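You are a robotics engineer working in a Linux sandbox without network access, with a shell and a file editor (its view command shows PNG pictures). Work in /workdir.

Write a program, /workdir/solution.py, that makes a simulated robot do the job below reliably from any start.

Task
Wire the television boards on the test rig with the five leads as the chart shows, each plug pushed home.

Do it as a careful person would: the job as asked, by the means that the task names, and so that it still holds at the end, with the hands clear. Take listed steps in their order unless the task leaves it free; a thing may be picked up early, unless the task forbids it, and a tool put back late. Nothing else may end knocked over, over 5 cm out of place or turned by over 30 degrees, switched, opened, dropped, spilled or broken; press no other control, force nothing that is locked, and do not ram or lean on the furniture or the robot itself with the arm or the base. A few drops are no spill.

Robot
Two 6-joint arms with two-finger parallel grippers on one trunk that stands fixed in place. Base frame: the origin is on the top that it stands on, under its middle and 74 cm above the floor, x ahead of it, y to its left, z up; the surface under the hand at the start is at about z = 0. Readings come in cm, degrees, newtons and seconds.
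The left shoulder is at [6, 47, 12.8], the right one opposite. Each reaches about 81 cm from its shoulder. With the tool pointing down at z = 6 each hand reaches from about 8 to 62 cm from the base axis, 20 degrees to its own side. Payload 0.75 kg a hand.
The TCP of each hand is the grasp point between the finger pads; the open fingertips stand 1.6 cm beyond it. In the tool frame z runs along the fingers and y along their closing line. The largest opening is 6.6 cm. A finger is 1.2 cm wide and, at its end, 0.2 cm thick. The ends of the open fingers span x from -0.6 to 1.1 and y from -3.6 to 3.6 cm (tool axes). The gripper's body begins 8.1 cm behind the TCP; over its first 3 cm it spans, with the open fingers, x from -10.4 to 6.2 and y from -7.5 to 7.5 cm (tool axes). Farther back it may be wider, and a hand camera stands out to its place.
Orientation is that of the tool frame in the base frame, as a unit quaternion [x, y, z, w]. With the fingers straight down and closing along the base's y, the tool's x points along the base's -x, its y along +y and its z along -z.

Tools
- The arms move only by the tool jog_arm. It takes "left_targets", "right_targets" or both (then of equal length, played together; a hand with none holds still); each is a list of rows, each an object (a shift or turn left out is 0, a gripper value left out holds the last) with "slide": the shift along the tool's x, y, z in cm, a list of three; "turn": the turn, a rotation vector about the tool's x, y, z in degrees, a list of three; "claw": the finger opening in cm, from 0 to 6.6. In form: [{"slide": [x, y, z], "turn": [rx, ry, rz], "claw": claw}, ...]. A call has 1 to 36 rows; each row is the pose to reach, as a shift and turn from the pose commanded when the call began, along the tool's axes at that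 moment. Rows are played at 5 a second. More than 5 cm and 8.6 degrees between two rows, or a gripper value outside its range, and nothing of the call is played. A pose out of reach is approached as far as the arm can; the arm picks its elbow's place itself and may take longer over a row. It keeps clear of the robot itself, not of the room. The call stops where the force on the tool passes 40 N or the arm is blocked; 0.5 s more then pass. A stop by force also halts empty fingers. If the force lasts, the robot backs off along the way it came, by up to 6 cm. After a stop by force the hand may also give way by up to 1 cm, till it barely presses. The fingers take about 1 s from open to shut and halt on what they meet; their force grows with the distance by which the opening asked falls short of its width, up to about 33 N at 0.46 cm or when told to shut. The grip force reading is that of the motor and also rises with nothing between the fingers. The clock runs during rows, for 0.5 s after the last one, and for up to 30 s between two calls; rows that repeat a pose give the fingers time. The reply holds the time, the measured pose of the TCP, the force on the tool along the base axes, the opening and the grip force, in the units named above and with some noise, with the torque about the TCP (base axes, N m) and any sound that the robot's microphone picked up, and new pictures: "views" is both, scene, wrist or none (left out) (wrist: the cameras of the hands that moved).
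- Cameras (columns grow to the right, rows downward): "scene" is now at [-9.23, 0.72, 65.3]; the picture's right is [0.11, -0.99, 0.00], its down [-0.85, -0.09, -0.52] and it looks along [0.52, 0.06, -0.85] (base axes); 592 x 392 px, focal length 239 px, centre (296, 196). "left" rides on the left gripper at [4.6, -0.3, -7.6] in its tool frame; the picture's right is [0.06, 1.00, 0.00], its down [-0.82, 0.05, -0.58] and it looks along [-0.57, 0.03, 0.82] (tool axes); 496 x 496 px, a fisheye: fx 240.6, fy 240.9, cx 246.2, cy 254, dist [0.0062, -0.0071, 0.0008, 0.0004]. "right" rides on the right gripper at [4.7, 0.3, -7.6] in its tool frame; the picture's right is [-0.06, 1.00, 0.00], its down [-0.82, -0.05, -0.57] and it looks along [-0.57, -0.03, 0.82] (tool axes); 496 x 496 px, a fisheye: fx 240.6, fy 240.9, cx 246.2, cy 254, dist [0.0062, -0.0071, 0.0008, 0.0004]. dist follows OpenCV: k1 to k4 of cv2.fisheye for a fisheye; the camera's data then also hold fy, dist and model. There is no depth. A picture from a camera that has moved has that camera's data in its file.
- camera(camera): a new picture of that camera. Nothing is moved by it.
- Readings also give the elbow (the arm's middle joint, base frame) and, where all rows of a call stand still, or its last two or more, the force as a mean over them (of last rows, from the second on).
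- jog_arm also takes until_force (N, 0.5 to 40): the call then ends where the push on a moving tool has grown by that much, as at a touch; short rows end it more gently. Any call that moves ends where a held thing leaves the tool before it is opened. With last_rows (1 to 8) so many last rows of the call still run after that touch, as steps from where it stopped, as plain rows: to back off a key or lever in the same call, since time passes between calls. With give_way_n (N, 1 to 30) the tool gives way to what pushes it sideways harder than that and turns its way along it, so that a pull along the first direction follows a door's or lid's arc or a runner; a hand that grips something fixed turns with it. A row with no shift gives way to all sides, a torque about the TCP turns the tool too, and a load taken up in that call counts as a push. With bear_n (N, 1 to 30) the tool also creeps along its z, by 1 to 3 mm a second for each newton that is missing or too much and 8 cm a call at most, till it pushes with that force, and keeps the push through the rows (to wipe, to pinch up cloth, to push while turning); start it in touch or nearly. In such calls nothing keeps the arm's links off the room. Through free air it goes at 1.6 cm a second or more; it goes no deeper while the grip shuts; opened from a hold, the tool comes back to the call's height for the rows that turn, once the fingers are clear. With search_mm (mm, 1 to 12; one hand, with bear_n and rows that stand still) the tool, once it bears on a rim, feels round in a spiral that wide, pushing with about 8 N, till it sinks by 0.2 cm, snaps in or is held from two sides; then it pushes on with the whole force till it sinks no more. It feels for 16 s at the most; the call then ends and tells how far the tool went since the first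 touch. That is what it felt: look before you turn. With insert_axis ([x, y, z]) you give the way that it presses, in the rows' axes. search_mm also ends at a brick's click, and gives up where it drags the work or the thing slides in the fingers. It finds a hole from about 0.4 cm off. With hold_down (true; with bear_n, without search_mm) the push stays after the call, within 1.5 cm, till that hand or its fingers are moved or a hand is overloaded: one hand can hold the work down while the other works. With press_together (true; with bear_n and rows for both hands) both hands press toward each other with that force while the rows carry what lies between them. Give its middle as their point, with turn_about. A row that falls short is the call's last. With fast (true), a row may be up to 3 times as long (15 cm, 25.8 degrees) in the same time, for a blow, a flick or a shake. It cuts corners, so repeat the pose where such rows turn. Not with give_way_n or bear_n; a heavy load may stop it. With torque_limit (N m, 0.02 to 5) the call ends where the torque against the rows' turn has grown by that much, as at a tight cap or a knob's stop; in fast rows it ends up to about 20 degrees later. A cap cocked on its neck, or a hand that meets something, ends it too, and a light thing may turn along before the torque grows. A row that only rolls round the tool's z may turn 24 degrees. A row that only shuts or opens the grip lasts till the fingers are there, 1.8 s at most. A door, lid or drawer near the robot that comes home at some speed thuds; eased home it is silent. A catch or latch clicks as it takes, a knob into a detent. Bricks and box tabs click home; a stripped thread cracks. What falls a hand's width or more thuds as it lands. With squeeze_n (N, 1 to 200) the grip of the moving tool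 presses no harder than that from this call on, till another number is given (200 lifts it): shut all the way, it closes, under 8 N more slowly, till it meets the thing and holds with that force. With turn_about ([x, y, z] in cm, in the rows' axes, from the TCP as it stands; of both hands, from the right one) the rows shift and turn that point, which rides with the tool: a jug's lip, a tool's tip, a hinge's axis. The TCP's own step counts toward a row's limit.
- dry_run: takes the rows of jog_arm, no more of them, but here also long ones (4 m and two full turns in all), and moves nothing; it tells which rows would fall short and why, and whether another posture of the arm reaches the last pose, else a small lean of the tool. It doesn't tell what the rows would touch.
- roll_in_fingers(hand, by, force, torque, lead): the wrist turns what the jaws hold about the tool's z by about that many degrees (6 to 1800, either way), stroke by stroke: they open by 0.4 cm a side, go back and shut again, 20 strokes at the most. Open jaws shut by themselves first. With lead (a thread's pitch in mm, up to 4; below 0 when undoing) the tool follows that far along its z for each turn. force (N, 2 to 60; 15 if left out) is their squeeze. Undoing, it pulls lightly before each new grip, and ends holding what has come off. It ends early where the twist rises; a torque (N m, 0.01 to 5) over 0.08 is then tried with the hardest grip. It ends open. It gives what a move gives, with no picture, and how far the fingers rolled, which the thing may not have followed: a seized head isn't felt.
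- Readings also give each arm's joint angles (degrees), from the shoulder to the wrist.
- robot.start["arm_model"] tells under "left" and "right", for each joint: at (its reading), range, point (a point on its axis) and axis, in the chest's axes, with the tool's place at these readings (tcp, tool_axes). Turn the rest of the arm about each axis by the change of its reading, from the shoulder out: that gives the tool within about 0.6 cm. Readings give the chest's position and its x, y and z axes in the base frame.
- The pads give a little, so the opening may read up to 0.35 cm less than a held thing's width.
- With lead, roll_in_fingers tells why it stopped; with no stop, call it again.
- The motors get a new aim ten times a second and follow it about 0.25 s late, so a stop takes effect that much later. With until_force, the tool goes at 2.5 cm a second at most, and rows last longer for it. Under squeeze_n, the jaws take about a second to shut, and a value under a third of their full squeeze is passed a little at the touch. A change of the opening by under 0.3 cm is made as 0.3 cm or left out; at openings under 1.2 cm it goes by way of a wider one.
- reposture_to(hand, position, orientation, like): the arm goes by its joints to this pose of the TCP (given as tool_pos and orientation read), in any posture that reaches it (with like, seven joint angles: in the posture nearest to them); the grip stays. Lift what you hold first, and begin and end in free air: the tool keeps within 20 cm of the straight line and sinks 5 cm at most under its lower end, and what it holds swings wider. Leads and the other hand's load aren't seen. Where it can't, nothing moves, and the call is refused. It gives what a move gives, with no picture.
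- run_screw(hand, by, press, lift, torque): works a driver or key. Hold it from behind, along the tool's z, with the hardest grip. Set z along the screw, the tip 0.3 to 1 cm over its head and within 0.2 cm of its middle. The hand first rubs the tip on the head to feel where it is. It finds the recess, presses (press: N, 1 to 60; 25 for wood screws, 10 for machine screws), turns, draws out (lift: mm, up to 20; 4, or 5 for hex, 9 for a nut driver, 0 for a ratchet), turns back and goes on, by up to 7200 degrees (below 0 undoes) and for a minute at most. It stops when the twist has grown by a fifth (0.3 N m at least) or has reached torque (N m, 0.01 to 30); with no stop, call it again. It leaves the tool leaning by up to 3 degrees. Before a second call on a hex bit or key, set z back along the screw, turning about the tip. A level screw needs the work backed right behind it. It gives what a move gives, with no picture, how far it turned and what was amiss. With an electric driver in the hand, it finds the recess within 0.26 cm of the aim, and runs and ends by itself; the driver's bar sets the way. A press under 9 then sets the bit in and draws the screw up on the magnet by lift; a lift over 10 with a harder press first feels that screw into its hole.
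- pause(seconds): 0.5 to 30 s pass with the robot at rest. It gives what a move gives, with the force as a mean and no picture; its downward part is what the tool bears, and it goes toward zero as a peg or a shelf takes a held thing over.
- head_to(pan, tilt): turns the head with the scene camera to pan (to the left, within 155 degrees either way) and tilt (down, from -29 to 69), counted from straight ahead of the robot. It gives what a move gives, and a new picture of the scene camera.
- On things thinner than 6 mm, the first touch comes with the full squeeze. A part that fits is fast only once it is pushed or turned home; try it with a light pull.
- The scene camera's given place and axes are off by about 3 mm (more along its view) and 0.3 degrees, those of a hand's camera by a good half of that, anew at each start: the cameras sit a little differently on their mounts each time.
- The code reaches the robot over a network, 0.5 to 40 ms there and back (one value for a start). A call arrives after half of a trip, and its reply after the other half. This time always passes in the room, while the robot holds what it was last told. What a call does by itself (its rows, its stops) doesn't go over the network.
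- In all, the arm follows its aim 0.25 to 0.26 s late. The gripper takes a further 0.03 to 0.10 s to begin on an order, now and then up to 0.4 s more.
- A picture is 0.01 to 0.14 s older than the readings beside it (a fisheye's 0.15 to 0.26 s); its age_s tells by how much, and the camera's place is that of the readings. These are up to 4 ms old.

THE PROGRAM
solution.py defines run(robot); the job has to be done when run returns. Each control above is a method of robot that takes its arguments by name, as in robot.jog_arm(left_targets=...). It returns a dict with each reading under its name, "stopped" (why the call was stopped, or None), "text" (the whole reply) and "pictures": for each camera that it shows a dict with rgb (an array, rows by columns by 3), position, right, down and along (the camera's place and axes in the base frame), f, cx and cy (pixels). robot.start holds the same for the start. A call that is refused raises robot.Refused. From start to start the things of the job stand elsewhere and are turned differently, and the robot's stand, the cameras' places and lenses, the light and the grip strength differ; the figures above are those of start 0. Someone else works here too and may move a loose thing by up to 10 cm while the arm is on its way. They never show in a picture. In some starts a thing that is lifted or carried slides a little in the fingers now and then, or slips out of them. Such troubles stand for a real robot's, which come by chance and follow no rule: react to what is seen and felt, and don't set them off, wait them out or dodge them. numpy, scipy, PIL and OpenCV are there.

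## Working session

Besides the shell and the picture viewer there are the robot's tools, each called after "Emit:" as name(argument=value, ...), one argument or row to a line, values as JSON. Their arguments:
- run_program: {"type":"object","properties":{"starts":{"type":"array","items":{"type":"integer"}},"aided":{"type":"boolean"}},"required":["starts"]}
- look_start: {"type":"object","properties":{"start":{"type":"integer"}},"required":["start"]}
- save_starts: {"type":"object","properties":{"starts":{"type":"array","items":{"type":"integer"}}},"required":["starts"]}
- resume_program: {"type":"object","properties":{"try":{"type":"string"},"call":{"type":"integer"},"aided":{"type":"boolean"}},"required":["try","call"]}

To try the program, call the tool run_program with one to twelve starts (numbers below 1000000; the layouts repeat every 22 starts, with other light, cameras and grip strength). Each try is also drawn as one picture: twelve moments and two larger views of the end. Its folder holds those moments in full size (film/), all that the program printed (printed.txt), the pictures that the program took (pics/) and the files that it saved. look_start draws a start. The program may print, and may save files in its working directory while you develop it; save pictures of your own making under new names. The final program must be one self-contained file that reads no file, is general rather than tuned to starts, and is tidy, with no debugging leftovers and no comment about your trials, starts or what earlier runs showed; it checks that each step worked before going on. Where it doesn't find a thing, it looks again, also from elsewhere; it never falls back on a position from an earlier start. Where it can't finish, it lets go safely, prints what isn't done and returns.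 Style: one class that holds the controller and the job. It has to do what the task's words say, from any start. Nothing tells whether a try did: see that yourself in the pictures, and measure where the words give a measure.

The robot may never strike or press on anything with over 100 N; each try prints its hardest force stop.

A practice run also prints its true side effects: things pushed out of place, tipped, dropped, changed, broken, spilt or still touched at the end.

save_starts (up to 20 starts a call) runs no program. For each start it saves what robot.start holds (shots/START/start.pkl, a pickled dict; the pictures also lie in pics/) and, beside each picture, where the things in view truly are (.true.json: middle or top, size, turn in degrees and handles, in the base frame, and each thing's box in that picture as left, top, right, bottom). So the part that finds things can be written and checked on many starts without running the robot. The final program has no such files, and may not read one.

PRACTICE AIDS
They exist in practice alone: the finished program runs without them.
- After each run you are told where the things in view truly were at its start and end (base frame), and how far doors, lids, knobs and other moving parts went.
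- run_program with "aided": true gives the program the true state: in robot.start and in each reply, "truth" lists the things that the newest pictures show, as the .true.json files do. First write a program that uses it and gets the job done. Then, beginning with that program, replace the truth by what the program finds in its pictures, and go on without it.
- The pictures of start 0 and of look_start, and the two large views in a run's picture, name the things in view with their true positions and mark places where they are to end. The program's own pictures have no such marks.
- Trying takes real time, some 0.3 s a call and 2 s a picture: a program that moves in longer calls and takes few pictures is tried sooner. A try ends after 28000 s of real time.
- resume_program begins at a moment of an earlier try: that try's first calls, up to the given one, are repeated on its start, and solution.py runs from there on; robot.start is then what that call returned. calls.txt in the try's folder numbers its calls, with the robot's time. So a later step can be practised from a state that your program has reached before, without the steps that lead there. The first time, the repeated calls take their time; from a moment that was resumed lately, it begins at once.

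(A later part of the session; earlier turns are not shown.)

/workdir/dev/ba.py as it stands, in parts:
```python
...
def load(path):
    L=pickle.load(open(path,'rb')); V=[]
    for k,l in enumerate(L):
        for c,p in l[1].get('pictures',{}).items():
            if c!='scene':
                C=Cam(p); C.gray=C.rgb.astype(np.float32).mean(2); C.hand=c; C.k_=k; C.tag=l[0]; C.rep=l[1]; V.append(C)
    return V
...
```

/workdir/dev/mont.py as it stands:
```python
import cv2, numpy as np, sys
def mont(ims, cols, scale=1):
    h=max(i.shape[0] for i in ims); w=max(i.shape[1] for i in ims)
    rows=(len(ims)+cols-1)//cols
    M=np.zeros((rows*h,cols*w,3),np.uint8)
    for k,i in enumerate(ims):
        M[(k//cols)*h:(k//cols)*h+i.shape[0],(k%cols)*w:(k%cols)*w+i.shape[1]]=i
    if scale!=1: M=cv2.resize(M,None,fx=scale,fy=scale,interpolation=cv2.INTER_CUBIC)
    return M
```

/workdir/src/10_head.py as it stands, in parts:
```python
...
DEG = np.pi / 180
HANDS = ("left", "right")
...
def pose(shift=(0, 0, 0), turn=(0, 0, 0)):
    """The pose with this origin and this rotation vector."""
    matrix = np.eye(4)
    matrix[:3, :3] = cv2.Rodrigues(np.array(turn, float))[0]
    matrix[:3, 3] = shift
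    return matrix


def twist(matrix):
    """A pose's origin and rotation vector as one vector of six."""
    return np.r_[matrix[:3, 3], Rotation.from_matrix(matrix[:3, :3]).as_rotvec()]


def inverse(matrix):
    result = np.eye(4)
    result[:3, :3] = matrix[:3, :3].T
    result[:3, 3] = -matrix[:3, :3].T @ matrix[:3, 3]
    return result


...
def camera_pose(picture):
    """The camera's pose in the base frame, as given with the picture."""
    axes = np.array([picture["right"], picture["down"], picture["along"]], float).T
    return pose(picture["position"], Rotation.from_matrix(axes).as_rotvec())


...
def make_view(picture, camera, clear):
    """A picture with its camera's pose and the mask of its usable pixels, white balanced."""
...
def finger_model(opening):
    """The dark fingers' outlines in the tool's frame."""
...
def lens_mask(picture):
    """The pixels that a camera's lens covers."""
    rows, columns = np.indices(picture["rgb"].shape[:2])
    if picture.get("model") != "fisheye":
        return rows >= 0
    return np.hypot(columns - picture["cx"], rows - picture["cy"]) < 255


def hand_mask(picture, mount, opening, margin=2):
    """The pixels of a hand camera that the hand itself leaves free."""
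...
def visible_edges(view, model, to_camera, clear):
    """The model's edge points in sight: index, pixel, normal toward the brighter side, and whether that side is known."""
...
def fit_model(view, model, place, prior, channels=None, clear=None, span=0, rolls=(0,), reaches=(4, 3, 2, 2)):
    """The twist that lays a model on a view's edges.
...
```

View /workdir/start0/pics/000_scene.png

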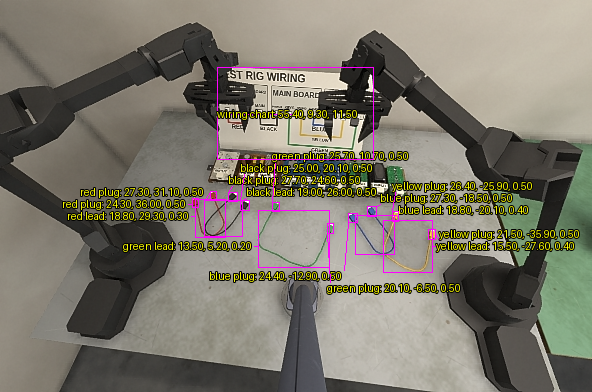

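```bash
cd /workdir && cat solution.py; cat runs/005_start0/printed.txt | cut -c1-220 | head -120; python -c "
import pickle
S=pickle.load(open('shots/0/start.pkl','rb'))
print(S['arm_model']); print(S.keys()); print(S['text'])"
```

```text
import numpy as np, pickle, time
from scipy.spatial.transform import Rotation as Rot
def tool_R(yaw=0,tilt=0):
    a=np.radians(tilt)
    R=np.array([[-np.cos(a),0,-np.sin(a)],[0,1,0],[np.sin(a),0,-np.cos(a)]]).T
    return Rot.from_euler('z',yaw,degrees=True).as_matrix()@R
class B:
    def __init__(s,robot):
        s.r=robot; s.last=robot.start; s.log=[]; s.cmd={h:s.pose(h) for h in ('left','right')}
    def pose(s,h):
        return np.array(s.last[h+'_tool_pos'],float),Rot.from_quat(s.last[h+'_orientation']).as_matrix()
    def note(s,tag,rep):
        s.log.append((tag,rep,{h:(c[0].copy(),c[1].copy()) for h,c in s.cmd.items()}))
        if 'left_tool_pos' in rep: s.last=rep
    def go(s,h,p,R,claw=None,step=3.0,hold=0,tag='',**kw):
        p=np.array(p,float); p0,R0=s.cmd[h]
        d=R0.T@(p-p0); w=Rot.from_matrix(R0.T@R).as_rotvec(degrees=True)
        n=int(max(1,np.ceil(np.linalg.norm(d)/step),np.ceil(np.linalg.norm(w)/7)))
        rows=[dict(slide=list(d*min(k,n)/n),turn=list(w*min(k,n)/n)) for k in range(1,n+1+hold)]
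        if claw is not None:
            for r in rows: r['claw']=claw
        rep=s.r.jog_arm(**{h+'_targets':rows},**kw)
        s.cmd[h]=(p,R); s.note(tag,rep)
        q,Q=s.pose(h)
        print(tag,h,'t',rep['time'],'cmd',p.round(2),'err',(q-p).round(2),Rot.from_matrix(Q@R.T).as_rotvec(degrees=True).round(2),'F',rep[h+'_force'],'w',rep[h+'_width'],rep[h+'_grasp_force'],rep['stopped'])
        return rep
    def save(s):
        pickle.dump(s.log,open('log.pkl','wb'))
def run(robot):
    b=B(robot)
    try:
        b.go('left',[24,24,14],tool_R(),claw=1.0,hold=2,tag='a')
        b.go('right',[24,-20,14],tool_R(),claw=1.0,hold=2,tag='b')
        for h,ys,x0 in (('left',[21.1,2.7],32.0),('right',[-20.7,-2.9],31.1)):
            for y in ys:
                R=tool_R(0,15)
                b.go(h,[x0-2,y,4.0],R,claw=1.0,hold=3,tag='pre')
                b.go(h,[x0-0.6,y,4.0],R,hold=3,views='wrist',tag='c')
                for d in (0,0.5,1,1.5,2,2.5,3,3.5,4):
                    r=b.go(h,[x0+d,y,4.0],R,step=0.3,hold=3,tag='push',**(dict(views='wrist') if d in (1,2,3) else {}))
                    print('    ',r[h+'_mean force'],r[h+'_wrist_torque'])
                    if np.linalg.norm(r[h+'_mean force'])>24 or r['stopped']: break
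                b.go(h,[x0-2,y,4.0],R,step=0.6,hold=2,tag='off')
            b.go(h,[24,ys[0],14],tool_R(),hold=2,tag='back')
    finally:
        b.save()
a left t 1.9 cmd [24. 24. 14.] err [ 0.22 -0.03  0.  ] [ 0.34  0.   -0.23] F [2.0, -2.9, 0.4] w 1.01 0.1 None
b right t 4.3 cmd [ 24. -20.  14.] err [ 0.12  0.08 -0.19] [-0.34  0.11 -0.11] F [2.3, 3.3, 0.2] w 0.91 0.0 None
pre left t 6.4 cmd [30.  21.1  4. ] err [ 0.2  -0.13  0.42] [-0.47 -0.06  0.05] F [0.2, -1.3, 1.8] w 1.01 0.1 None
c left t 7.7 cmd [31.4 21.1  4. ] err [-0.17  0.16  0.12] [-0.03 -0.17  0.23] F [-1.7, 2.9, 1.7] w 1.01 0.1 None
push left t 9.4 cmd [32.  21.1  4. ] err [-0.67 -0.08  0.05] [-0.05  0.18 -0.47] F [-8.4, 4.7, 2.7] w 1.01 0.3 None
     [-8.07, 5.41, 3.89] [-0.07, -0.14, 0.0]
push left t 10.9 cmd [32.5 21.1  4. ] err [-1.2  -0.18  0.01] [ 0.03  0.75 -0.23] F [-12.7, 7.5, 6.3] w 1.08 2.8 None
     [-13.53, 6.5, 6.34] [-0.06, -0.26, 0.17]
push left t 12.5 cmd [33.  21.1  4. ] err [-1.71 -0.3  -0.09] [0.08 1.11 0.24] F [-19.5, 9.6, 9.4] w 1.13 3.7 None
     [-19.33, 9.38, 9.82] [-0.01, -0.35, 0.27]
push left t 14.0 cmd [33.5 21.1  4. ] err [-2.24 -0.39 -0.14] [0.15 1.56 0.6 ] F [-24.1, 11.0, 11.6] w 1.15 5.4 None
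     [-24.05, 11.74, 12.05] [0.01, -0.4, 0.38]
off left t 16.1 cmd [30.  21.1  4. ] err [ 0.22 -0.07 -0.26] [0.33 0.18 0.16] F [2.1, -2.6, -0.4] w 1.01 0.1 None
pre left t 18.6 cmd [30.   2.7  4. ] err [0.29 0.23 0.15] [ 0.24 -0.29 -0.08] F [-0.8, 5.5, 0.2] w 1.01 0.1 None
c left t 20.0 cmd [31.4  2.7  4. ] err [0.03 0.19 0.07] [ 0.11 -0.29  0.01] F [-1.5, 5.1, 0.3] w 1.01 0.1 None
push left t 21.7 cmd [32.   2.7  4. ] err [-0.56 -0.05  0.08] [ 0.04  0.05 -0.34] F [-5.2, 6.5, 1.4] w 1.03 0.9 None
     [-4.91, 6.03, 1.38] [-0.11, -0.09, 0.02]
push left t 23.2 cmd [32.5  2.7  4. ] err [-1.08 -0.19  0.04] [ 0.16  0.3  -0.33] F [-6.8, 8.2, 1.6] w 1.06 1.7 None
     [-7.55, 7.64, 2.15] [-0.1, -0.15, 0.08]
push left t 24.7 cmd [33.   2.7  4. ] err [-1.61 -0.47  0.  ] [ 0.24  0.64 -0.08] F [-11.9, 9.2, 3.0] w 1.08 2.4 None
     [-10.07, 9.57, 3.12] [-0.09, -0.19, 0.17]
push left t 26.3 cmd [33.5  2.7  4. ] err [-2.12 -0.68 -0.06] [ 0.14  0.86 -0.21] F [-12.8, 9.0, 3.7] w 1.08 3.0 None
     [-12.45, 9.78, 3.26] [0.0, -0.2, 0.18]
push left t 27.8 cmd [34.   2.7  4. ] err [-2.65 -0.85 -0.05] [ 0.06  1.11 -0.45] F [-14.0, 10.8, 3.7] w 1.1 2.8 None
     [-14.56, 10.59, 3.97] [-0.07, -0.24, 0.25]
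push left t 29.3 cmd [34.5  2.7  4. ] err [-3.16 -1.09 -0.06] [ 0.07  1.33 -0.57] F [-16.7, 12.1, 5.2] w 1.13 3.7 None
     [-17.02, 12.43, 5.21] [-0.06, -0.27, 0.33]
push left t 30.8 cmd [35.   2.7  4. ] err [-3.67 -1.33 -0.1 ] [ 0.09  1.45 -0.68] F [-19.0, 12.7, 5.8] w 1.13 4.0 None
     [-19.2, 12.86, 6.1] [-0.05, -0.29, 0.38]
push left t 32.4 cmd [35.5  2.7  4. ] err [-4.19 -1.48 -0.11] [ 0.23  1.79 -0.89] F [-21.2, 13.4, 6.0] w 1.15 5.3 None
     [-20.66, 13.58, 6.16] [-0.02, -0.3, 0.39]
off left t 35.3 cmd [30.   2.7  4. ] err [ 0.06  0.08 -0.98] [1.14 0.3  0.15] F [2.1, -6.2, -1.6] w 1.01 0.0 None
back left t 37.8 cmd [24.  21.1 14. ] err [ 0.09 -0.35 -0.42] [ 0.34 -0.34 -0.34] F [3.1, -3.0, 0.4] w 1.01 0.0 None
pre right t 39.7 cmd [ 29.1 -20.7   4. ] err [-0.13  0.3   0.49] [ 1.04 -0.29  0.02] F [0.3, 1.1, 1.6] w 0.91 0.0 None
c right t 41.0 cmd [ 30.5 -20.7   4. ] err [-0.28 -0.16  0.13] [ 0.44 -0.06  0.17] F [-0.3, -1.6, 0.6] w 0.91 0.0 None
push right t 42.8 cmd [ 31.1 -20.7   4. ] err [-0.23 -0.07  0.2 ] [ 0.44 -0.06  0.17] F [-2.4, -2.4, 1.2] w 0.91 0.0 None
     [-1.69, -2.29, 0.15] [0.0, -0.03, 0.0]
push right t 44.3 cmd [ 31.6 -20.7   4. ] err [-0.63 -0.04  0.22] [ 0.58  0.07 -0.04] F [-7.2, -5.6, 5.7] w 0.96 2.5 None
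     [-7.53, -5.83, 6.16] [0.04, -0.2, -0.04]
push right t 45.8 cmd [ 32.1 -20.7   4. ] err [-1.12  0.    0.22] [ 0.42  0.64 -0.52] F [-15.8, -10.8, 12.9] w 1.03 4.4 None
     [-15.19, -10.66, 12.63] [0.0, -0.23, -0.18]
push right t 47.3 cmd [ 32.6 -20.7   4. ] err [-1.61  0.04  0.21] [ 0.23  0.99 -0.89] F [-22.5, -14.9, 18.2] w 1.1 6.0 None
     [-22.13, -14.97, 17.92] [-0.09, -0.35, -0.33]
off right t 49.5 cmd [ 29.1 -20.7   4. ] err [ 0.08  0.03 -0.2 ] [ 0.14  0.3  -0.21] F [2.7, 3.0, -0.5] w 0.91 0.0 None
pre right t 51.8 cmd [29.1 -2.9  4. ] err [ 0.01 -0.08  0.12] [ 0.21 -0.4   0.14] F [-1.8, -4.3, -0.4] w 0.91 0.0 None
c right t 53.1 cmd [30.5 -2.9  4. ] err [ 0.   -0.02  0.21] [ 0.23 -0.29  0.03] F [-1.9, -2.9, 0.1] w 0.91 0.0 None
push right t 54.8 cmd [31.1 -2.9  4. ] err [-0.14 -0.12  0.15] [ 0.13 -0.29 -0.1 ] F [-1.9, -4.1, -0.4] w 0.91 0.1 None
     [-2.13, -3.76, 0.43] [0.07, -0.04, 0.04]
push right t 56.4 cmd [31.6 -2.9  4. ] err [-0.51 -0.02  0.14] [ 0.21 -0.06  0.14] F [-4.1, -6.1, -0.2] w 0.94 0.4 None
     [-3.61, -5.43, 0.38] [0.09, -0.08, 0.0]
push right t 57.9 cmd [32.1 -2.9  4. ] err [-1.01  0.03  0.15] [-0.21  0.3  -0.14] F [-7.4, -9.9, 3.3] w 1.01 3.1 None
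     [-7.84, -10.23, 3.09] [0.07, -0.11, -0.09]
push right t 59.4 cmd [32.6 -2.9  4. ] err [-1.52  0.05  0.16] [-0.42  0.64 -0.29] F [-11.5, -14.2, 5.2] w 1.06 4.9 None
     [-11.4, -13.94, 5.25] [0.05, -0.13, -0.17]
push right t 60.9 cmd [33.1 -2.9  4. ] err [-2.02  0.08  0.16] [-0.54  0.75 -0.3 ] F [-13.7, -16.8, 6.4] w 1.1 6.8 None
     [-14.07, -16.75, 7.25] [0.04, -0.2, -0.23]
push right t 62.5 cmd [33.6 -2.9  4. ] err [-2.52  0.23  0.17] [-0.64  1.22 -0.43] F [-18.3, -19.7, 9.4] w 1.15 7.9 None
     [-17.97, -20.32, 10.12] [0.01, -0.24, -0.32]
off right t 65.0 cmd [29.1 -2.9  4. ] err [ 0.07 -0.15 -0.89] [-1.02  0.41 -0.13] F [3.3, 4.4, -1.5] w 0.91 0.0 None
back right t 67.5 cmd [ 24.  -20.7  14. ] err [-0.04  0.2  -0.13] [ 0.   -0.11  0.  ] F [1.7, 3.5, -0.4] w 0.91 0.0 None
{'left': {'at': [40.05, 4.91, 0.0, 83.03, -0.02, 92.91, 39.79], 'range': [[-175.0, 175.0], [-104.0, 70.0], [0.0, 0.0], [2.0, 178.0], [-175.0, 175.0], [-105.0, 126.0], [-175.0, 175.0]], 'point': [[6.0, 47.0, -4.8], [6.0, 47.0, 0.0], [6.0, 47.0, 0.0], [12.51, 41.53, 29.38], [27.81, 28.67, 30.1], [35.46, 22.24, 30.46], [35.34, 22.34, 19.99]], 'axis': [[0.0, 0.0, -1.0], [0.6435, 0.7655, 0.0], [0.0, 0.0, 0.0], [0.6435, 0.7655, 0.0], [-0.765, 0.6431, -0.0359], [0.6435, 0.7655, 0.0003], [0.0111, -0.0098, 0.9999]], 'slides': [False, False, False, False, False, False, False], 'tcp': [35.24, 22.43, 10.49], 'tool_axes': [[-0.9999, 0.0036, 0.0103], [0.0037, 0.9999, 0.0097], [-0.0103, 0.0098, -0.9999]]}, 'right': {'at': [54.59, 31.81, 0.0, 42.8, -0.01, 106.37, 54.35], 'range': [[-175.0, 175.0], [-104.0, 70.0], [0.0, 0.0], [2.0, 178.0], [-175.0, 175.0], [-105.0, 126.0], [-175.0, 175.0]], 'point': [[6.0, -47.0, -4.8], [6.0, -47.0, 0.0], [6.0, -47.0, 0.0], [18.09, -29.99, 22.36], [29.27, -14.27, 27.66], [34.85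, -6.41, 30.32], [34.75, -6.56, 19.85]], 'axis': [[0.0, 0.0, 1.0], [-0.8151, 0.5794, 0.0], [0.0, 0.0, 0.0], [-0.8151, 0.5794, 0.0], [0.5586, 0.7859, 0.2653], [-0.815, 0.5794, -0.0002], [-0.0097, -0.0141, -0.9999]], 'slides': [False, False, False, False, False, False, False], 'tcp': [34.67, -6.69, 10.35], 'tool_axes': [[-1.0, -0.0034, 0.009], [-0.0035, 0.9999, -0.014], [-0.0089, -0.0141, -0.9999]]}}
dict_keys(['stopped', 'text', 'time', 'left_tool_pos', 'left_orientation', 'left_force', 'left_wrist_torque', 'left_width', 'left_grasp_force', 'left_joint angles', 'left_elbow', 'right_tool_pos', 'right_orientation', 'right_force', 'right_wrist_torque', 'right_width', 'right_grasp_force', 'right_joint angles', 'right_elbow', 'chest position', 'chest axes', 'head pan, tilt', 'pictures', 'arm_model'])
time: 0.0
left_tool_pos: [35.26, 22.42, 23.29]
left_orientation: [0.002, 1.0, 0.005, -0.005]
left_force: [-0.2, -1.1, -0.4]
left_wrist_torque: [0.01, -0.01, 0.01]
left_width: 6.6
left_grasp_force: 0.0
left_joint angles: [40.1, 4.9, 0.0, 83.0, 0.0, 92.9, 39.8]
left_elbow: [12.5, 41.5, 42.21]
right_tool_pos: [34.67, -6.69, 23.14]
right_orientation: [-0.002, 1.0, -0.007, -0.004]
right_force: [0.3, -0.3, -0.3]
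right_wrist_torque: [0.01, 0.0, -0.02]
right_width: 6.6
right_grasp_force: 0.0
right_joint angles: [54.6, 31.8, 0.0, 42.8, 0.0, 106.4, 54.3]
right_elbow: [18.09, -29.99, 35.21]
chest position: [-0.01, -0.01, 12.81]
chest axes: [[1.0, -0.0002, 0.0], [0.0002, 1.0, 0.0], [0.0, 0.0, 1.0]]
head pan, tilt: [6.1, 58.7]
```

```bash
cd /workdir && cat dev/ba.py | head -40; python - <<'E'
import sys; sys.path.insert(0,'dev')
from ba import *
from mont import mont
V=load('runs/003_start0/log.pkl')
for i,C in enumerate(V): print(i,C.tag,C.hand,C.rep[C.hand+'_tool_pos'],C.rep[C.hand+'_width'])
E
```

```text
import sys; sys.path.insert(0,'dev')
from cam import *; from edge import *; from mont import mont
from scipy.optimize import least_squares
WIDE=[0,0,1,1,0,0,1,1,0,0]
G0=dict(wn=1.08,ww=1.2,zb=2.7,zt=4.3,D=1.6,lw=2.2,LD=1.5,zl=4.3,hn=0.5,hw=0.68,hz0=3.17,hz1=3.83,bx=0.0,bz=1.0,by=31.5)
for i,y in enumerate([29.2,21.2,15.4,7.95,2.65,-2.65,-7.95,-14.2,-20.4,-26.3]): G0['y%d'%i]=y
def model(g):
    E=[];B=[]
    def add(a,b,side,tag):
        a=np.array(a,float);b=np.array(b,float); E.append((a,b,np.array(side,float),tag))
    for i in range(10):
        y=g['y%d'%i]; w=g['ww'] if WIDE[i] else g['wn']; h=g['hw'] if WIDE[i] else g['hn']
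        zb,zt,D,lw,LD,zl=g['zb'],g['zt'],g['D'],g['lw'],g['LD'],g['zl']
        B.append([[0,y-w,zb],[D,y+w,zt]]); B.append([[D,y-lw,zb],[D+LD,y+lw,zl]])
        add([0,y-h,g['hz0']],[0,y+h,g['hz0']],[0,0,-1],'h0'); add([0,y-h,g['hz1']],[0,y+h,g['hz1']],[0,0,1],'h1')
        add([0,y-w,zb],[0,y+w,zb],[0,0,1],'fb'); add([0,y-w,zt],[0,y+w,zt],[0,0,0],'ft')
        add([D+LD,y-lw,zl],[D+LD,y+lw,zl],[-1,0,0],'lb')
        for s in (-1,1):
            add([0,y+s*h,g['hz0']],[0,y+s*h,g['hz1']],[0,s,0],'hs')
            add([0,y+s*w,zb],[0,y+s*w,zt],[0,-s,0],'fs')
            add([0,y+s*w,zt],[D,y+s*w,zt],[0,-s,0],'ts')
            add([D,y+s*w,zl],[D,y+s*lw,zl],[0,0,0],'lf')
            add([D,y+s*w,zb],[D,y+s*lw,zb],[0,0,1],'lfb')
            add([D,y+s*lw,zb],[D,y+s*lw,zl],[0,-s,0],'lv')
            add([D,y+s*lw,zl],[D+LD,y+s*lw,zl],[0,-s,0],'ls')
    for y in np.arange(-28,30,2.):
        add([g['bx'],y,g['bz']],[g['bx'],y+2,g['bz']],[0,0,-1],'bt')
    return E,np.array(B)
E0,_=model(G0)
NS=[max(1,int(round(np.linalg.norm(e[1]-e[0])/0.45))-0) for e in E0]
def pts(g):
    E,B=model(g); P=[];T=[];S=[];tag=[]
    for e,n in zip(E,NS):
        u=(np.arange(n)+1)/(n+1)
        P.append(e[0]+u[:,None]*(e[1]-e[0])); t=(e[1]-e[0]); T+= [t/np.linalg.norm(t)]*n; S+=[e[2]]*n; tag+=[e[3]]*n
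    return np.concatenate(P),np.array(T),np.array(S),np.array(tag),B
def posed(C,x,base):
    R=Rot.from_rotvec(x[3:]).as_matrix()@base[1]; p=base[0]+x[:3]; return p,R
def observe(C,p,R,M,mask,reach):
    P,T,S,tag,B=M
0 a left [24.14, 23.93, 13.99] 6.6
1 b right [24.1, -19.93, 13.84] 6.6
2 v0 left [28.09, 29.23, 6.45] 6.6
3 v20 left [29.09, 29.45, 4.49] 6.6
4 v38 left [29.13, 29.29, 5.63] 6.6
5 v0 left [27.86, 18.57, 6.05] 6.6
6 v20 left [29.16, 18.65, 4.33] 6.6
7 v38 left [29.2, 18.4, 5.5] 6.6
8 v0 left [27.94, 5.06, 5.92] 6.6
9 v20 left [29.14, 5.05, 3.69] 6.6
10 v38 left [29.13, 5.0, 4.79] 6.6
11 v0 right [28.02, -26.31, 6.71] 6.6
12 v20 right [29.02, -26.51, 4.55] 6.6
13 v38 right [29.15, -26.29, 5.55] 6.6
14 v0 right [27.74, -17.04, 6.09] 6.6
15 v20 right [29.15, -17.05, 4.19] 6.6
16 v38 right [29.06, -16.93, 5.33] 6.6
17 v0 right [27.95, -5.0, 6.17] 6.6
18 v20 right [29.1, -5.12, 3.8] 6.6
19 v38 right [29.06, -5.07, 4.85] 6.6
20 plug left [25.07, 19.88, 6.48] 3.0
21 plug left [25.26, 20.06, 3.91] 3.0
22 plug left [25.01, 20.24, 7.43] 1.39
```

```bash
cd /workdir && python - <<'E'
import sys; sys.path.insert(0,'dev')
from ba import *
from mont import mont
V=load('runs/003_start0/log.pkl')
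cv2.imwrite('dev/v/a.png',mont([V[i].rgb[::-1,::-1,::-1] for i in (0,6,9,20,21,22)],3))
E
```

```text
(no output)
```

View /workdir/dev/v/a.png

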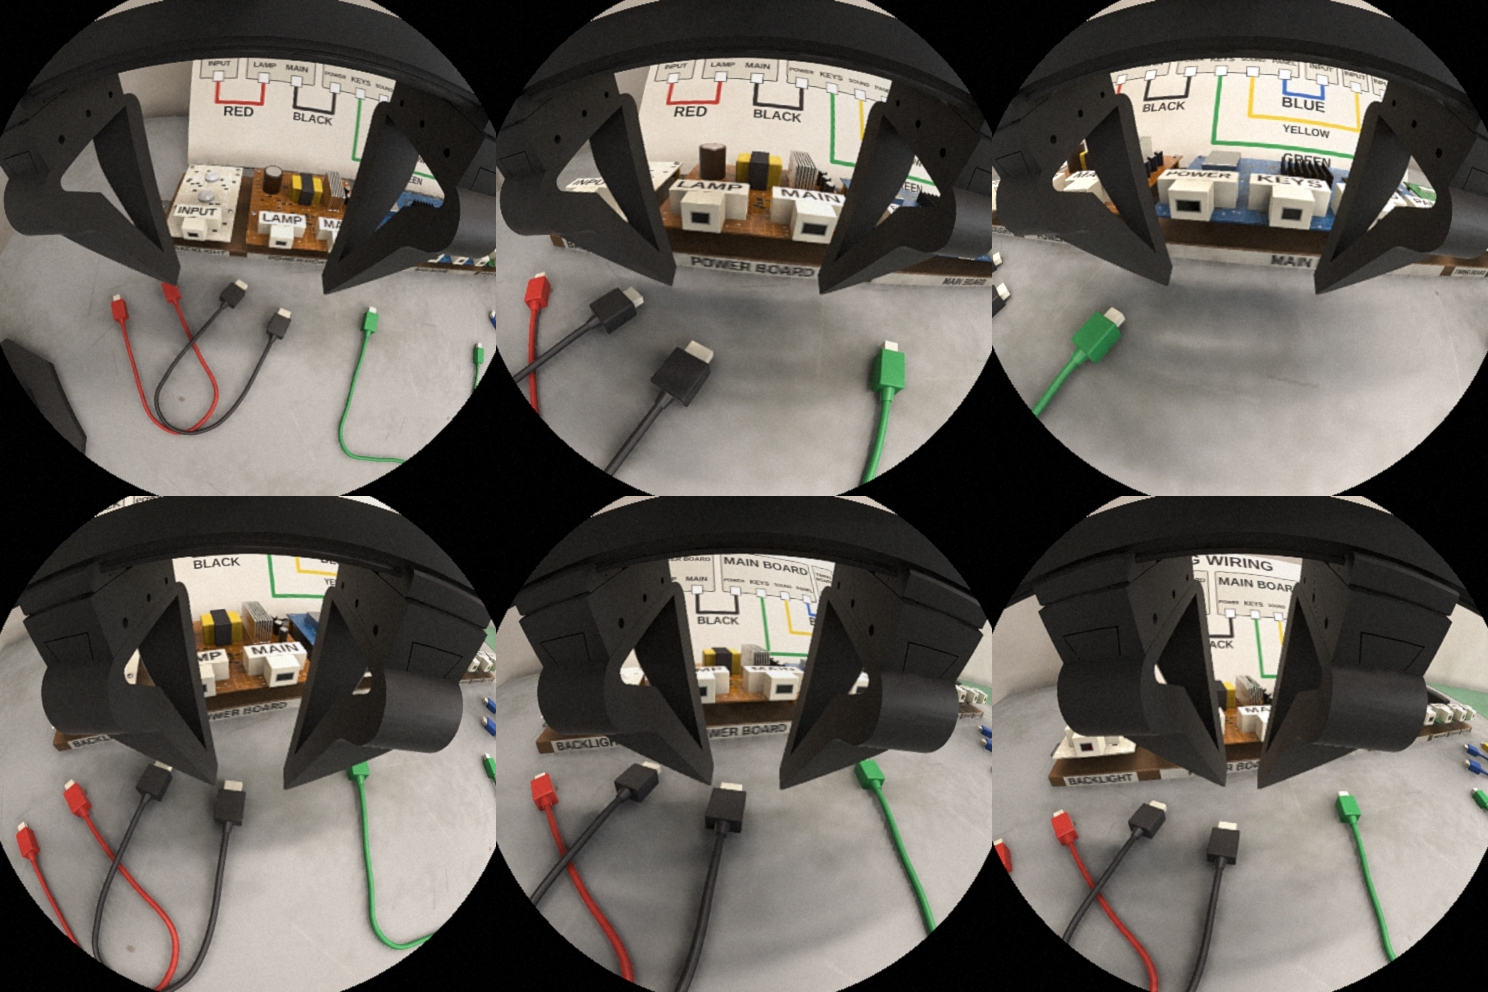

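```bash
cd /workdir && cat > dev/dbg.py <<'E'
def overlay(view, items, scale=2, crop=None):
    im=np.clip(view.rgb*1.15,0,255).astype(np.uint8)[...,::-1].copy()
    x0,y0,x1,y1=crop or (0,0,im.shape[1],im.shape[0])
    im=cv2.resize(im[y0:y1,x0:x1],None,fx=scale,fy=scale,interpolation=cv2.INTER_CUBIC)
    for model,to_cam,col,clear in items:
        idx,px,nr,sg=visible_edges(view,model,to_cam,view.clear if clear is None else clear)
        for p in px:
            q=((p-(x0,y0)+0.5)*scale-0.5)*16
            cv2.circle(im,(int(q[0]),int(q[1])),14,col,-1,cv2.LINE_AA,4)
    return im[::-1,::-1] if view.picture.get('model')=='fisheye' else im
E
cat > dev/t_wrist.py <<'E'
import sys,pickle,json,time; sys.path.insert(0,'dev')
exec(open('src/10_head.py').read()); exec(open('dev/dbg.py').read())
from mont import mont
np.set_printoptions(linewidth=200,suppress=True,precision=3)
ims=[]
for s in range(20):
    S=pickle.load(open(f'shots/{s}/start.pkl','rb'))
    for h in HANDS:
        P=S['pictures'][h]
        if s==0: print({k:v for k,v in P.items() if k!='rgb'})
        tool=pose(S[h+'_tool_pos'],Rotation.from_quat(S[h+'_orientation']).as_rotvec())
        mount=inverse(tool)@camera_pose(P)
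        v=make_view(P,mount,hand_mask(P,mount,6.6))
        t0=time.time()
        f=fit_model(v,finger_model(6.6),lambda x: inverse(mount@pose(x[:3],x[3:])),np.diag(np.square((.2,.2,.2,.15*DEG,.15*DEG,.15*DEG))),clear=lens_mask(P),span=12,reaches=(3,2,2))
        m2=mount@pose(f.twist[:3],f.twist[3:])
        print(s,h,twist(mount),f.twist[:3],f.twist[3:]/DEG,f.count,round(f.share,2),round(time.time()-t0,2))
        if s in (0,1,2):
            v=make_view(P,m2,hand_mask(P,m2,6.6)); v.rgb[~v.clear]+=(0,0,60)
            ims.append(overlay(v,[(finger_model(6.6),inverse(m2),(0,255,0),lens_mask(P))],1))
cv2.imwrite('dev/v/a.png',mont(ims,3))
E
python dev/t_wrist.py
```

```text
{'position': array([30.68, 22.04, 30.93]), 'right': array([-0.055,  0.999,  0.009]), 'down': array([0.824, 0.04 , 0.566]), 'along': array([ 0.565,  0.039, -0.824]), 'f': 240.6, 'cx': 246.2, 'cy': 254.0, 'fy': 240.9, 'dist': array([ 0.006, -0.007,  0.001,  0.   ]), 'model': 'fisheye', 'age_s': 0.233}
0 left [ 4.655 -0.322 -7.597 -0.488 -0.462  1.461] [ 0.086 -0.015 -0.505] [-0.021  0.115 -0.067] 51 0.85 0.02
{'position': array([30.03, -6.14, 30.79]), 'right': array([ 0.058,  0.998, -0.016]), 'down': array([ 0.823, -0.039,  0.568]), 'along': array([ 0.566, -0.046, -0.823]), 'f': 240.6, 'cx': 246.2, 'cy': 254.0, 'fy': 240.9, 'dist': array([ 0.006, -0.007,  0.001,  0.   ]), 'model': 'fisheye', 'age_s': 0.217}
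0 right [ 4.699  0.462 -7.62  -0.466 -0.498  1.576] [-0.104  0.26   0.072] [-0.052 -0.033  0.046] 46 0.77 0.01
1 left [ 4.68  -0.288 -7.597 -0.489 -0.462  1.458] [ 0.053 -0.046 -0.157] [-0.016  0.104  0.135] 52 0.87 0.01
1 right [ 4.655  0.383 -7.6   -0.468 -0.498  1.573] [-0.127  0.036  0.177] [-0.042 -0.039  0.139] 55 0.92 0.01
2 left [ 4.624 -0.321 -7.579 -0.489 -0.462  1.459] [-0.022  0.137  0.153] [-0.057  0.087 -0.064] 55 0.92 0.01
2 right [ 4.749  0.427 -7.608 -0.467 -0.498  1.575] [ 0.036  0.105 -0.01 ] [-0.043  0.021  0.153] 49 0.82 0.02
3 left [ 4.705 -0.318 -7.598 -0.491 -0.462  1.459] [ 0.232 -0.005  0.032] [-0.009  0.054  0.137] 58 0.97 0.02
3 right [ 4.575  0.401 -7.611 -0.47  -0.499  1.574] [-0.191 -0.149 -0.282] [-0.026 -0.073 -0.007] 52 0.87 0.02
4 left [ 4.689 -0.236 -7.616 -0.492 -0.46   1.458] [-0.016 -0.076  0.007] [0.    0.025 0.12 ] 57 0.95 0.02
4 right [ 4.549  0.256 -7.617 -0.472 -0.498  1.575] [-0.098 -0.049 -0.26 ] [-0.025 -0.011  0.045] 51 0.85 0.02
5 left [ 4.669 -0.323 -7.576 -0.488 -0.462  1.46 ] [0.125 0.022 0.139] [0.037 0.098 0.001] 48 0.8 0.01
5 right [ 4.629  0.467 -7.629 -0.466 -0.5    1.575] [-0.094 -0.061 -0.111] [-0.018  0.034 -0.015] 56 0.93 0.02
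6 left [ 4.569 -0.296 -7.588 -0.49  -0.46   1.458] [ 0.022 -0.06  -0.076] [-0.014  0.022 -0.079] 53 0.88 0.02
6 right [ 4.815  0.202 -7.616 -0.467 -0.498  1.575] [0.214 0.073 0.129] [-0.049 -0.008 -0.079] 52 0.87 0.01
7 left [ 4.648 -0.29  -7.608 -0.489 -0.461  1.457] [0.048 0.143 0.052] [-0.013  0.078 -0.077] 54 0.9 0.01
7 right [ 4.569  0.362 -7.598 -0.469 -0.498  1.573] [-0.062 -0.006 -0.158] [-0.04  -0.022  0.024] 55 0.92 0.01
8 left [ 4.635 -0.307 -7.588 -0.49  -0.46   1.461] [ 0.152 -0.052  0.129] [-0.007  0.108 -0.122] 54 0.9 0.01
8 right [ 4.74   0.332 -7.628 -0.468 -0.495  1.575] [-0.034 -0.016  0.19 ] [-0.039 -0.057  0.025] 49 0.82 0.02
9 left [ 4.634 -0.242 -7.577 -0.492 -0.46   1.458] [ 0.043 -0.313  0.151] [0.012 0.064 0.08 ] 53 0.88 0.01
9 right [ 4.52   0.131 -7.597 -0.469 -0.496  1.575] [0.075 0.091 0.183] [-0.042 -0.036 -0.017] 45 0.75 0.02
10 left [ 4.594 -0.302 -7.587 -0.487 -0.46   1.461] [ 0.156 -0.137  0.067] [-0.017  0.057  0.03 ] 51 0.85 0.01
10 right [ 4.794  0.282 -7.587 -0.467 -0.497  1.577] [ 0.094  0.156 -0.075] [-0.086 -0.011  0.012] 45 0.75 0.02
11 left [ 4.67  -0.288 -7.597 -0.492 -0.46   1.459] [-0.225  0.168 -0.133] [-0.006 -0.054  0.018] 33 0.55 0.01
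11 right [ 4.516  0.297 -7.629 -0.469 -0.498  1.574] [ 0.08   0.032 -0.195] [-0.074 -0.009  0.152] 49 0.82 0.02
12 left [ 4.625 -0.327 -7.597 -0.491 -0.459  1.459] [ 0.072 -0.081  0.018] [-0.055  0.     0.08 ] 56 0.93 0.02
12 right [ 4.668  0.401 -7.619 -0.468 -0.498  1.575] [-0.145 -0.103  0.186] [-0.003 -0.021  0.063] 50 0.83 0.01
13 left [ 4.646 -0.249 -7.587 -0.489 -0.463  1.459] [ 0.049 -0.109 -0.092] [0.027 0.069 0.064] 55 0.92 0.01
13 right [ 4.566  0.187 -7.608 -0.469 -0.499  1.575] [ 0.138 -0.041 -0.257] [ 0.009  0.006 -0.07 ] 58 0.97 0.02
14 left [ 4.649 -0.22  -7.627 -0.488 -0.46   1.459] [-0.108 -0.03   0.179] [-0.071  0.072  0.063] 54 0.9 0.01
14 right [ 4.555  0.191 -7.617 -0.467 -0.499  1.575] [ 0.124 -0.085 -0.084] [-0.022  0.019  0.087] 55 0.92 0.02
15 left [ 4.615 -0.307 -7.588 -0.49  -0.461  1.46 ] [-0.051  0.079  0.146] [-0.026  0.062 -0.038] 54 0.9 0.01
15 right [ 4.743  0.422 -7.587 -0.467 -0.497  1.576] [-0.037  0.124  0.187] [ 0.017 -0.011 -0.043] 51 0.85 0.01
16 left [ 4.628 -0.336 -7.568 -0.489 -0.463  1.461] [0.274 0.063 0.267] [-0.072  0.101  0.005] 55 0.92 0.01
16 right [ 4.778  0.398 -7.605 -0.467 -0.499  1.576] [-0.122  0.288  0.134] [-0.034  0.042 -0.049] 51 0.85 0.02
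17 left [ 4.67  -0.257 -7.588 -0.488 -0.461  1.461] [-0.023 -0.02   0.225] [-0.073  0.079  0.083] 52 0.87 0.01
17 right [ 4.52   0.232 -7.627 -0.468 -0.498  1.577] [0.07  0.109 0.06 ] [-0.079  0.007  0.   ] 52 0.87 0.02
18 left [ 4.689 -0.292 -7.577 -0.492 -0.459  1.459] [-0.091 -0.109 -0.256] [-0.027 -0.004 -0.017] 51 0.85 0.01
18 right [ 4.522  0.354 -7.62  -0.469 -0.496  1.575] [ 0.097 -0.101 -0.204] [-0.032 -0.057  0.021] 52 0.87 0.01
19 left [ 4.649 -0.332 -7.597 -0.491 -0.459  1.46 ] [ 0.105 -0.088  0.065] [-0.076  0.032 -0.165] 54 0.9 0.02
19 right [ 4.665  0.451 -7.641 -0.47  -0.496  1.576] [-0.183 -0.14   0.42 ] [-0.032 -0.047 -0.067] 51 0.85 0.01
```

View /workdir/dev/v/a.png

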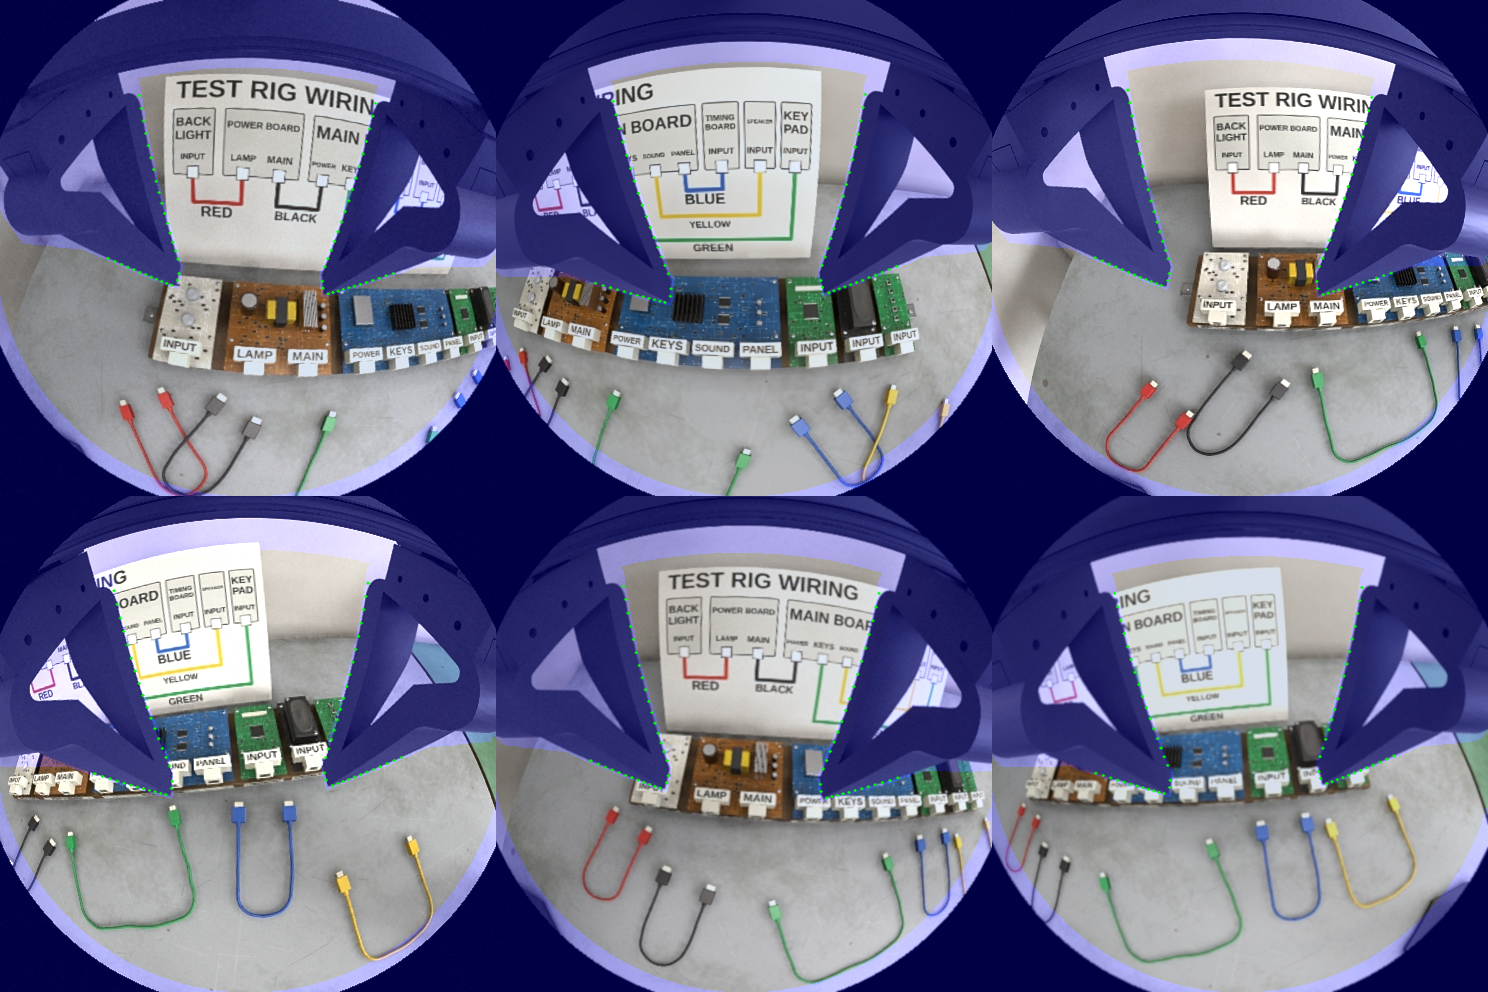

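```bash
cd /workdir && python - <<'E'
import json,numpy as np
R=[]
for s in range(20):
    T=json.load(open(f'shots/{s}/pics/000_scene.true.json'))['things']
    for t in T:
        if t['name'].endswith('plug'):
            x,y,z=t['centre']; R.append((np.hypot(x-6,abs(y)-47),x,y,(t['yaw']+90+180)%360-180,s,t['name']))
for r in sorted(R)[:10]: print(r)
print()
for r in sorted(R,key=lambda r:np.hypot(r[1],r[2]))[:8]: print(r)
print(T[:4])
E
```

```text
(np.float64(14.199295757184577), 15.1, 36.1, 11.0, 10, 'red plug')
(np.float64(17.839282496782207), 12.0, -30.2, -17.0, 5, 'yellow plug')
(np.float64(17.974426277353057), 20.8, -36.8, -27.0, 6, 'yellow plug')
(np.float64(18.240888136272314), 16.8, -32.3, -30.0, 3, 'yellow plug')
(np.float64(19.0646269305224), 21.5, -35.9, -20.0, 0, 'yellow plug')
(np.float64(19.237983262286097), 19.3, -33.1, -16.0, 17, 'yellow plug')
(np.float64(19.578048932414077), 18.7, -32.1, -20.0, 10, 'yellow plug')
(np.float64(20.083077453418337), 16.2, 29.7, 11.0, 10, 'red plug')
(np.float64(20.32953516438583), 23.7, -37.0, -24.0, 15, 'yellow plug')
(np.float64(20.383571816538925), 21.7, -34.0, -16.0, 12, 'yellow plug')

(np.float64(42.88426284780934), 20.1, -6.5, -18.0, 0, 'green plug')
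(np.float64(38.29738894493984), 18.5, 10.8, 27.0, 12, 'green plug')
(np.float64(48.130239974469276), 21.4, -1.4, 16.0, 6, 'blue plug')
(np.float64(40.94642841567504), 21.0, -8.9, 14.0, 3, 'blue plug')
(np.float64(39.201275489453145), 20.3, 10.5, -4.0, 17, 'red plug')
(np.float64(49.10010183288829), 22.9, -0.9, -3.0, 13, 'green plug')
(np.float64(40.7060192109226), 22.3, -9.7, 10.0, 10, 'blue plug')
(np.float64(29.34620929523948), 15.4, -19.2, -17.0, 5, 'yellow plug')
[{'name': 'red lead', 'centre': [31.3, 38.5, 0.3], 'corners': [[38.4, 37.9, 0.5], [28.7, 42.8, 0.2], [26.8, 38.1, 0.2], [34.9, 32.3, 0.5]], 'top_z': 0.5, 'box': [149, 219, 189, 252]}, {'name': 'red plug', 'centre': [39.9, 36.9, 0.5], 'size': [1.4, 1.0, 2.7], 'yaw': -122.0, 'tilt': 90, 'foot_top_z': [0.0, 1.0], 'box': [174, 211, 183, 219]}, {'name': 'red plug', 'centre': [36.5, 31.4, 0.5], 'size': [1.4, 1.0, 2.7], 'yaw': -122.0, 'tilt': 90, 'foot_top_z': [0.0, 1.0], 'box': [188, 219, 197, 227]}, {'name': 'black lead', 'centre': [21.8, 18.9, 0.3], 'corners': [[28.2, 15.4, 0.5], [28.3, 21.9, 0.5], [17.5, 21.3, 0.2], [17.3, 17.2, 0.2]], 'top_z': 0.5, 'box': [213, 243, 240, 283]}]
```

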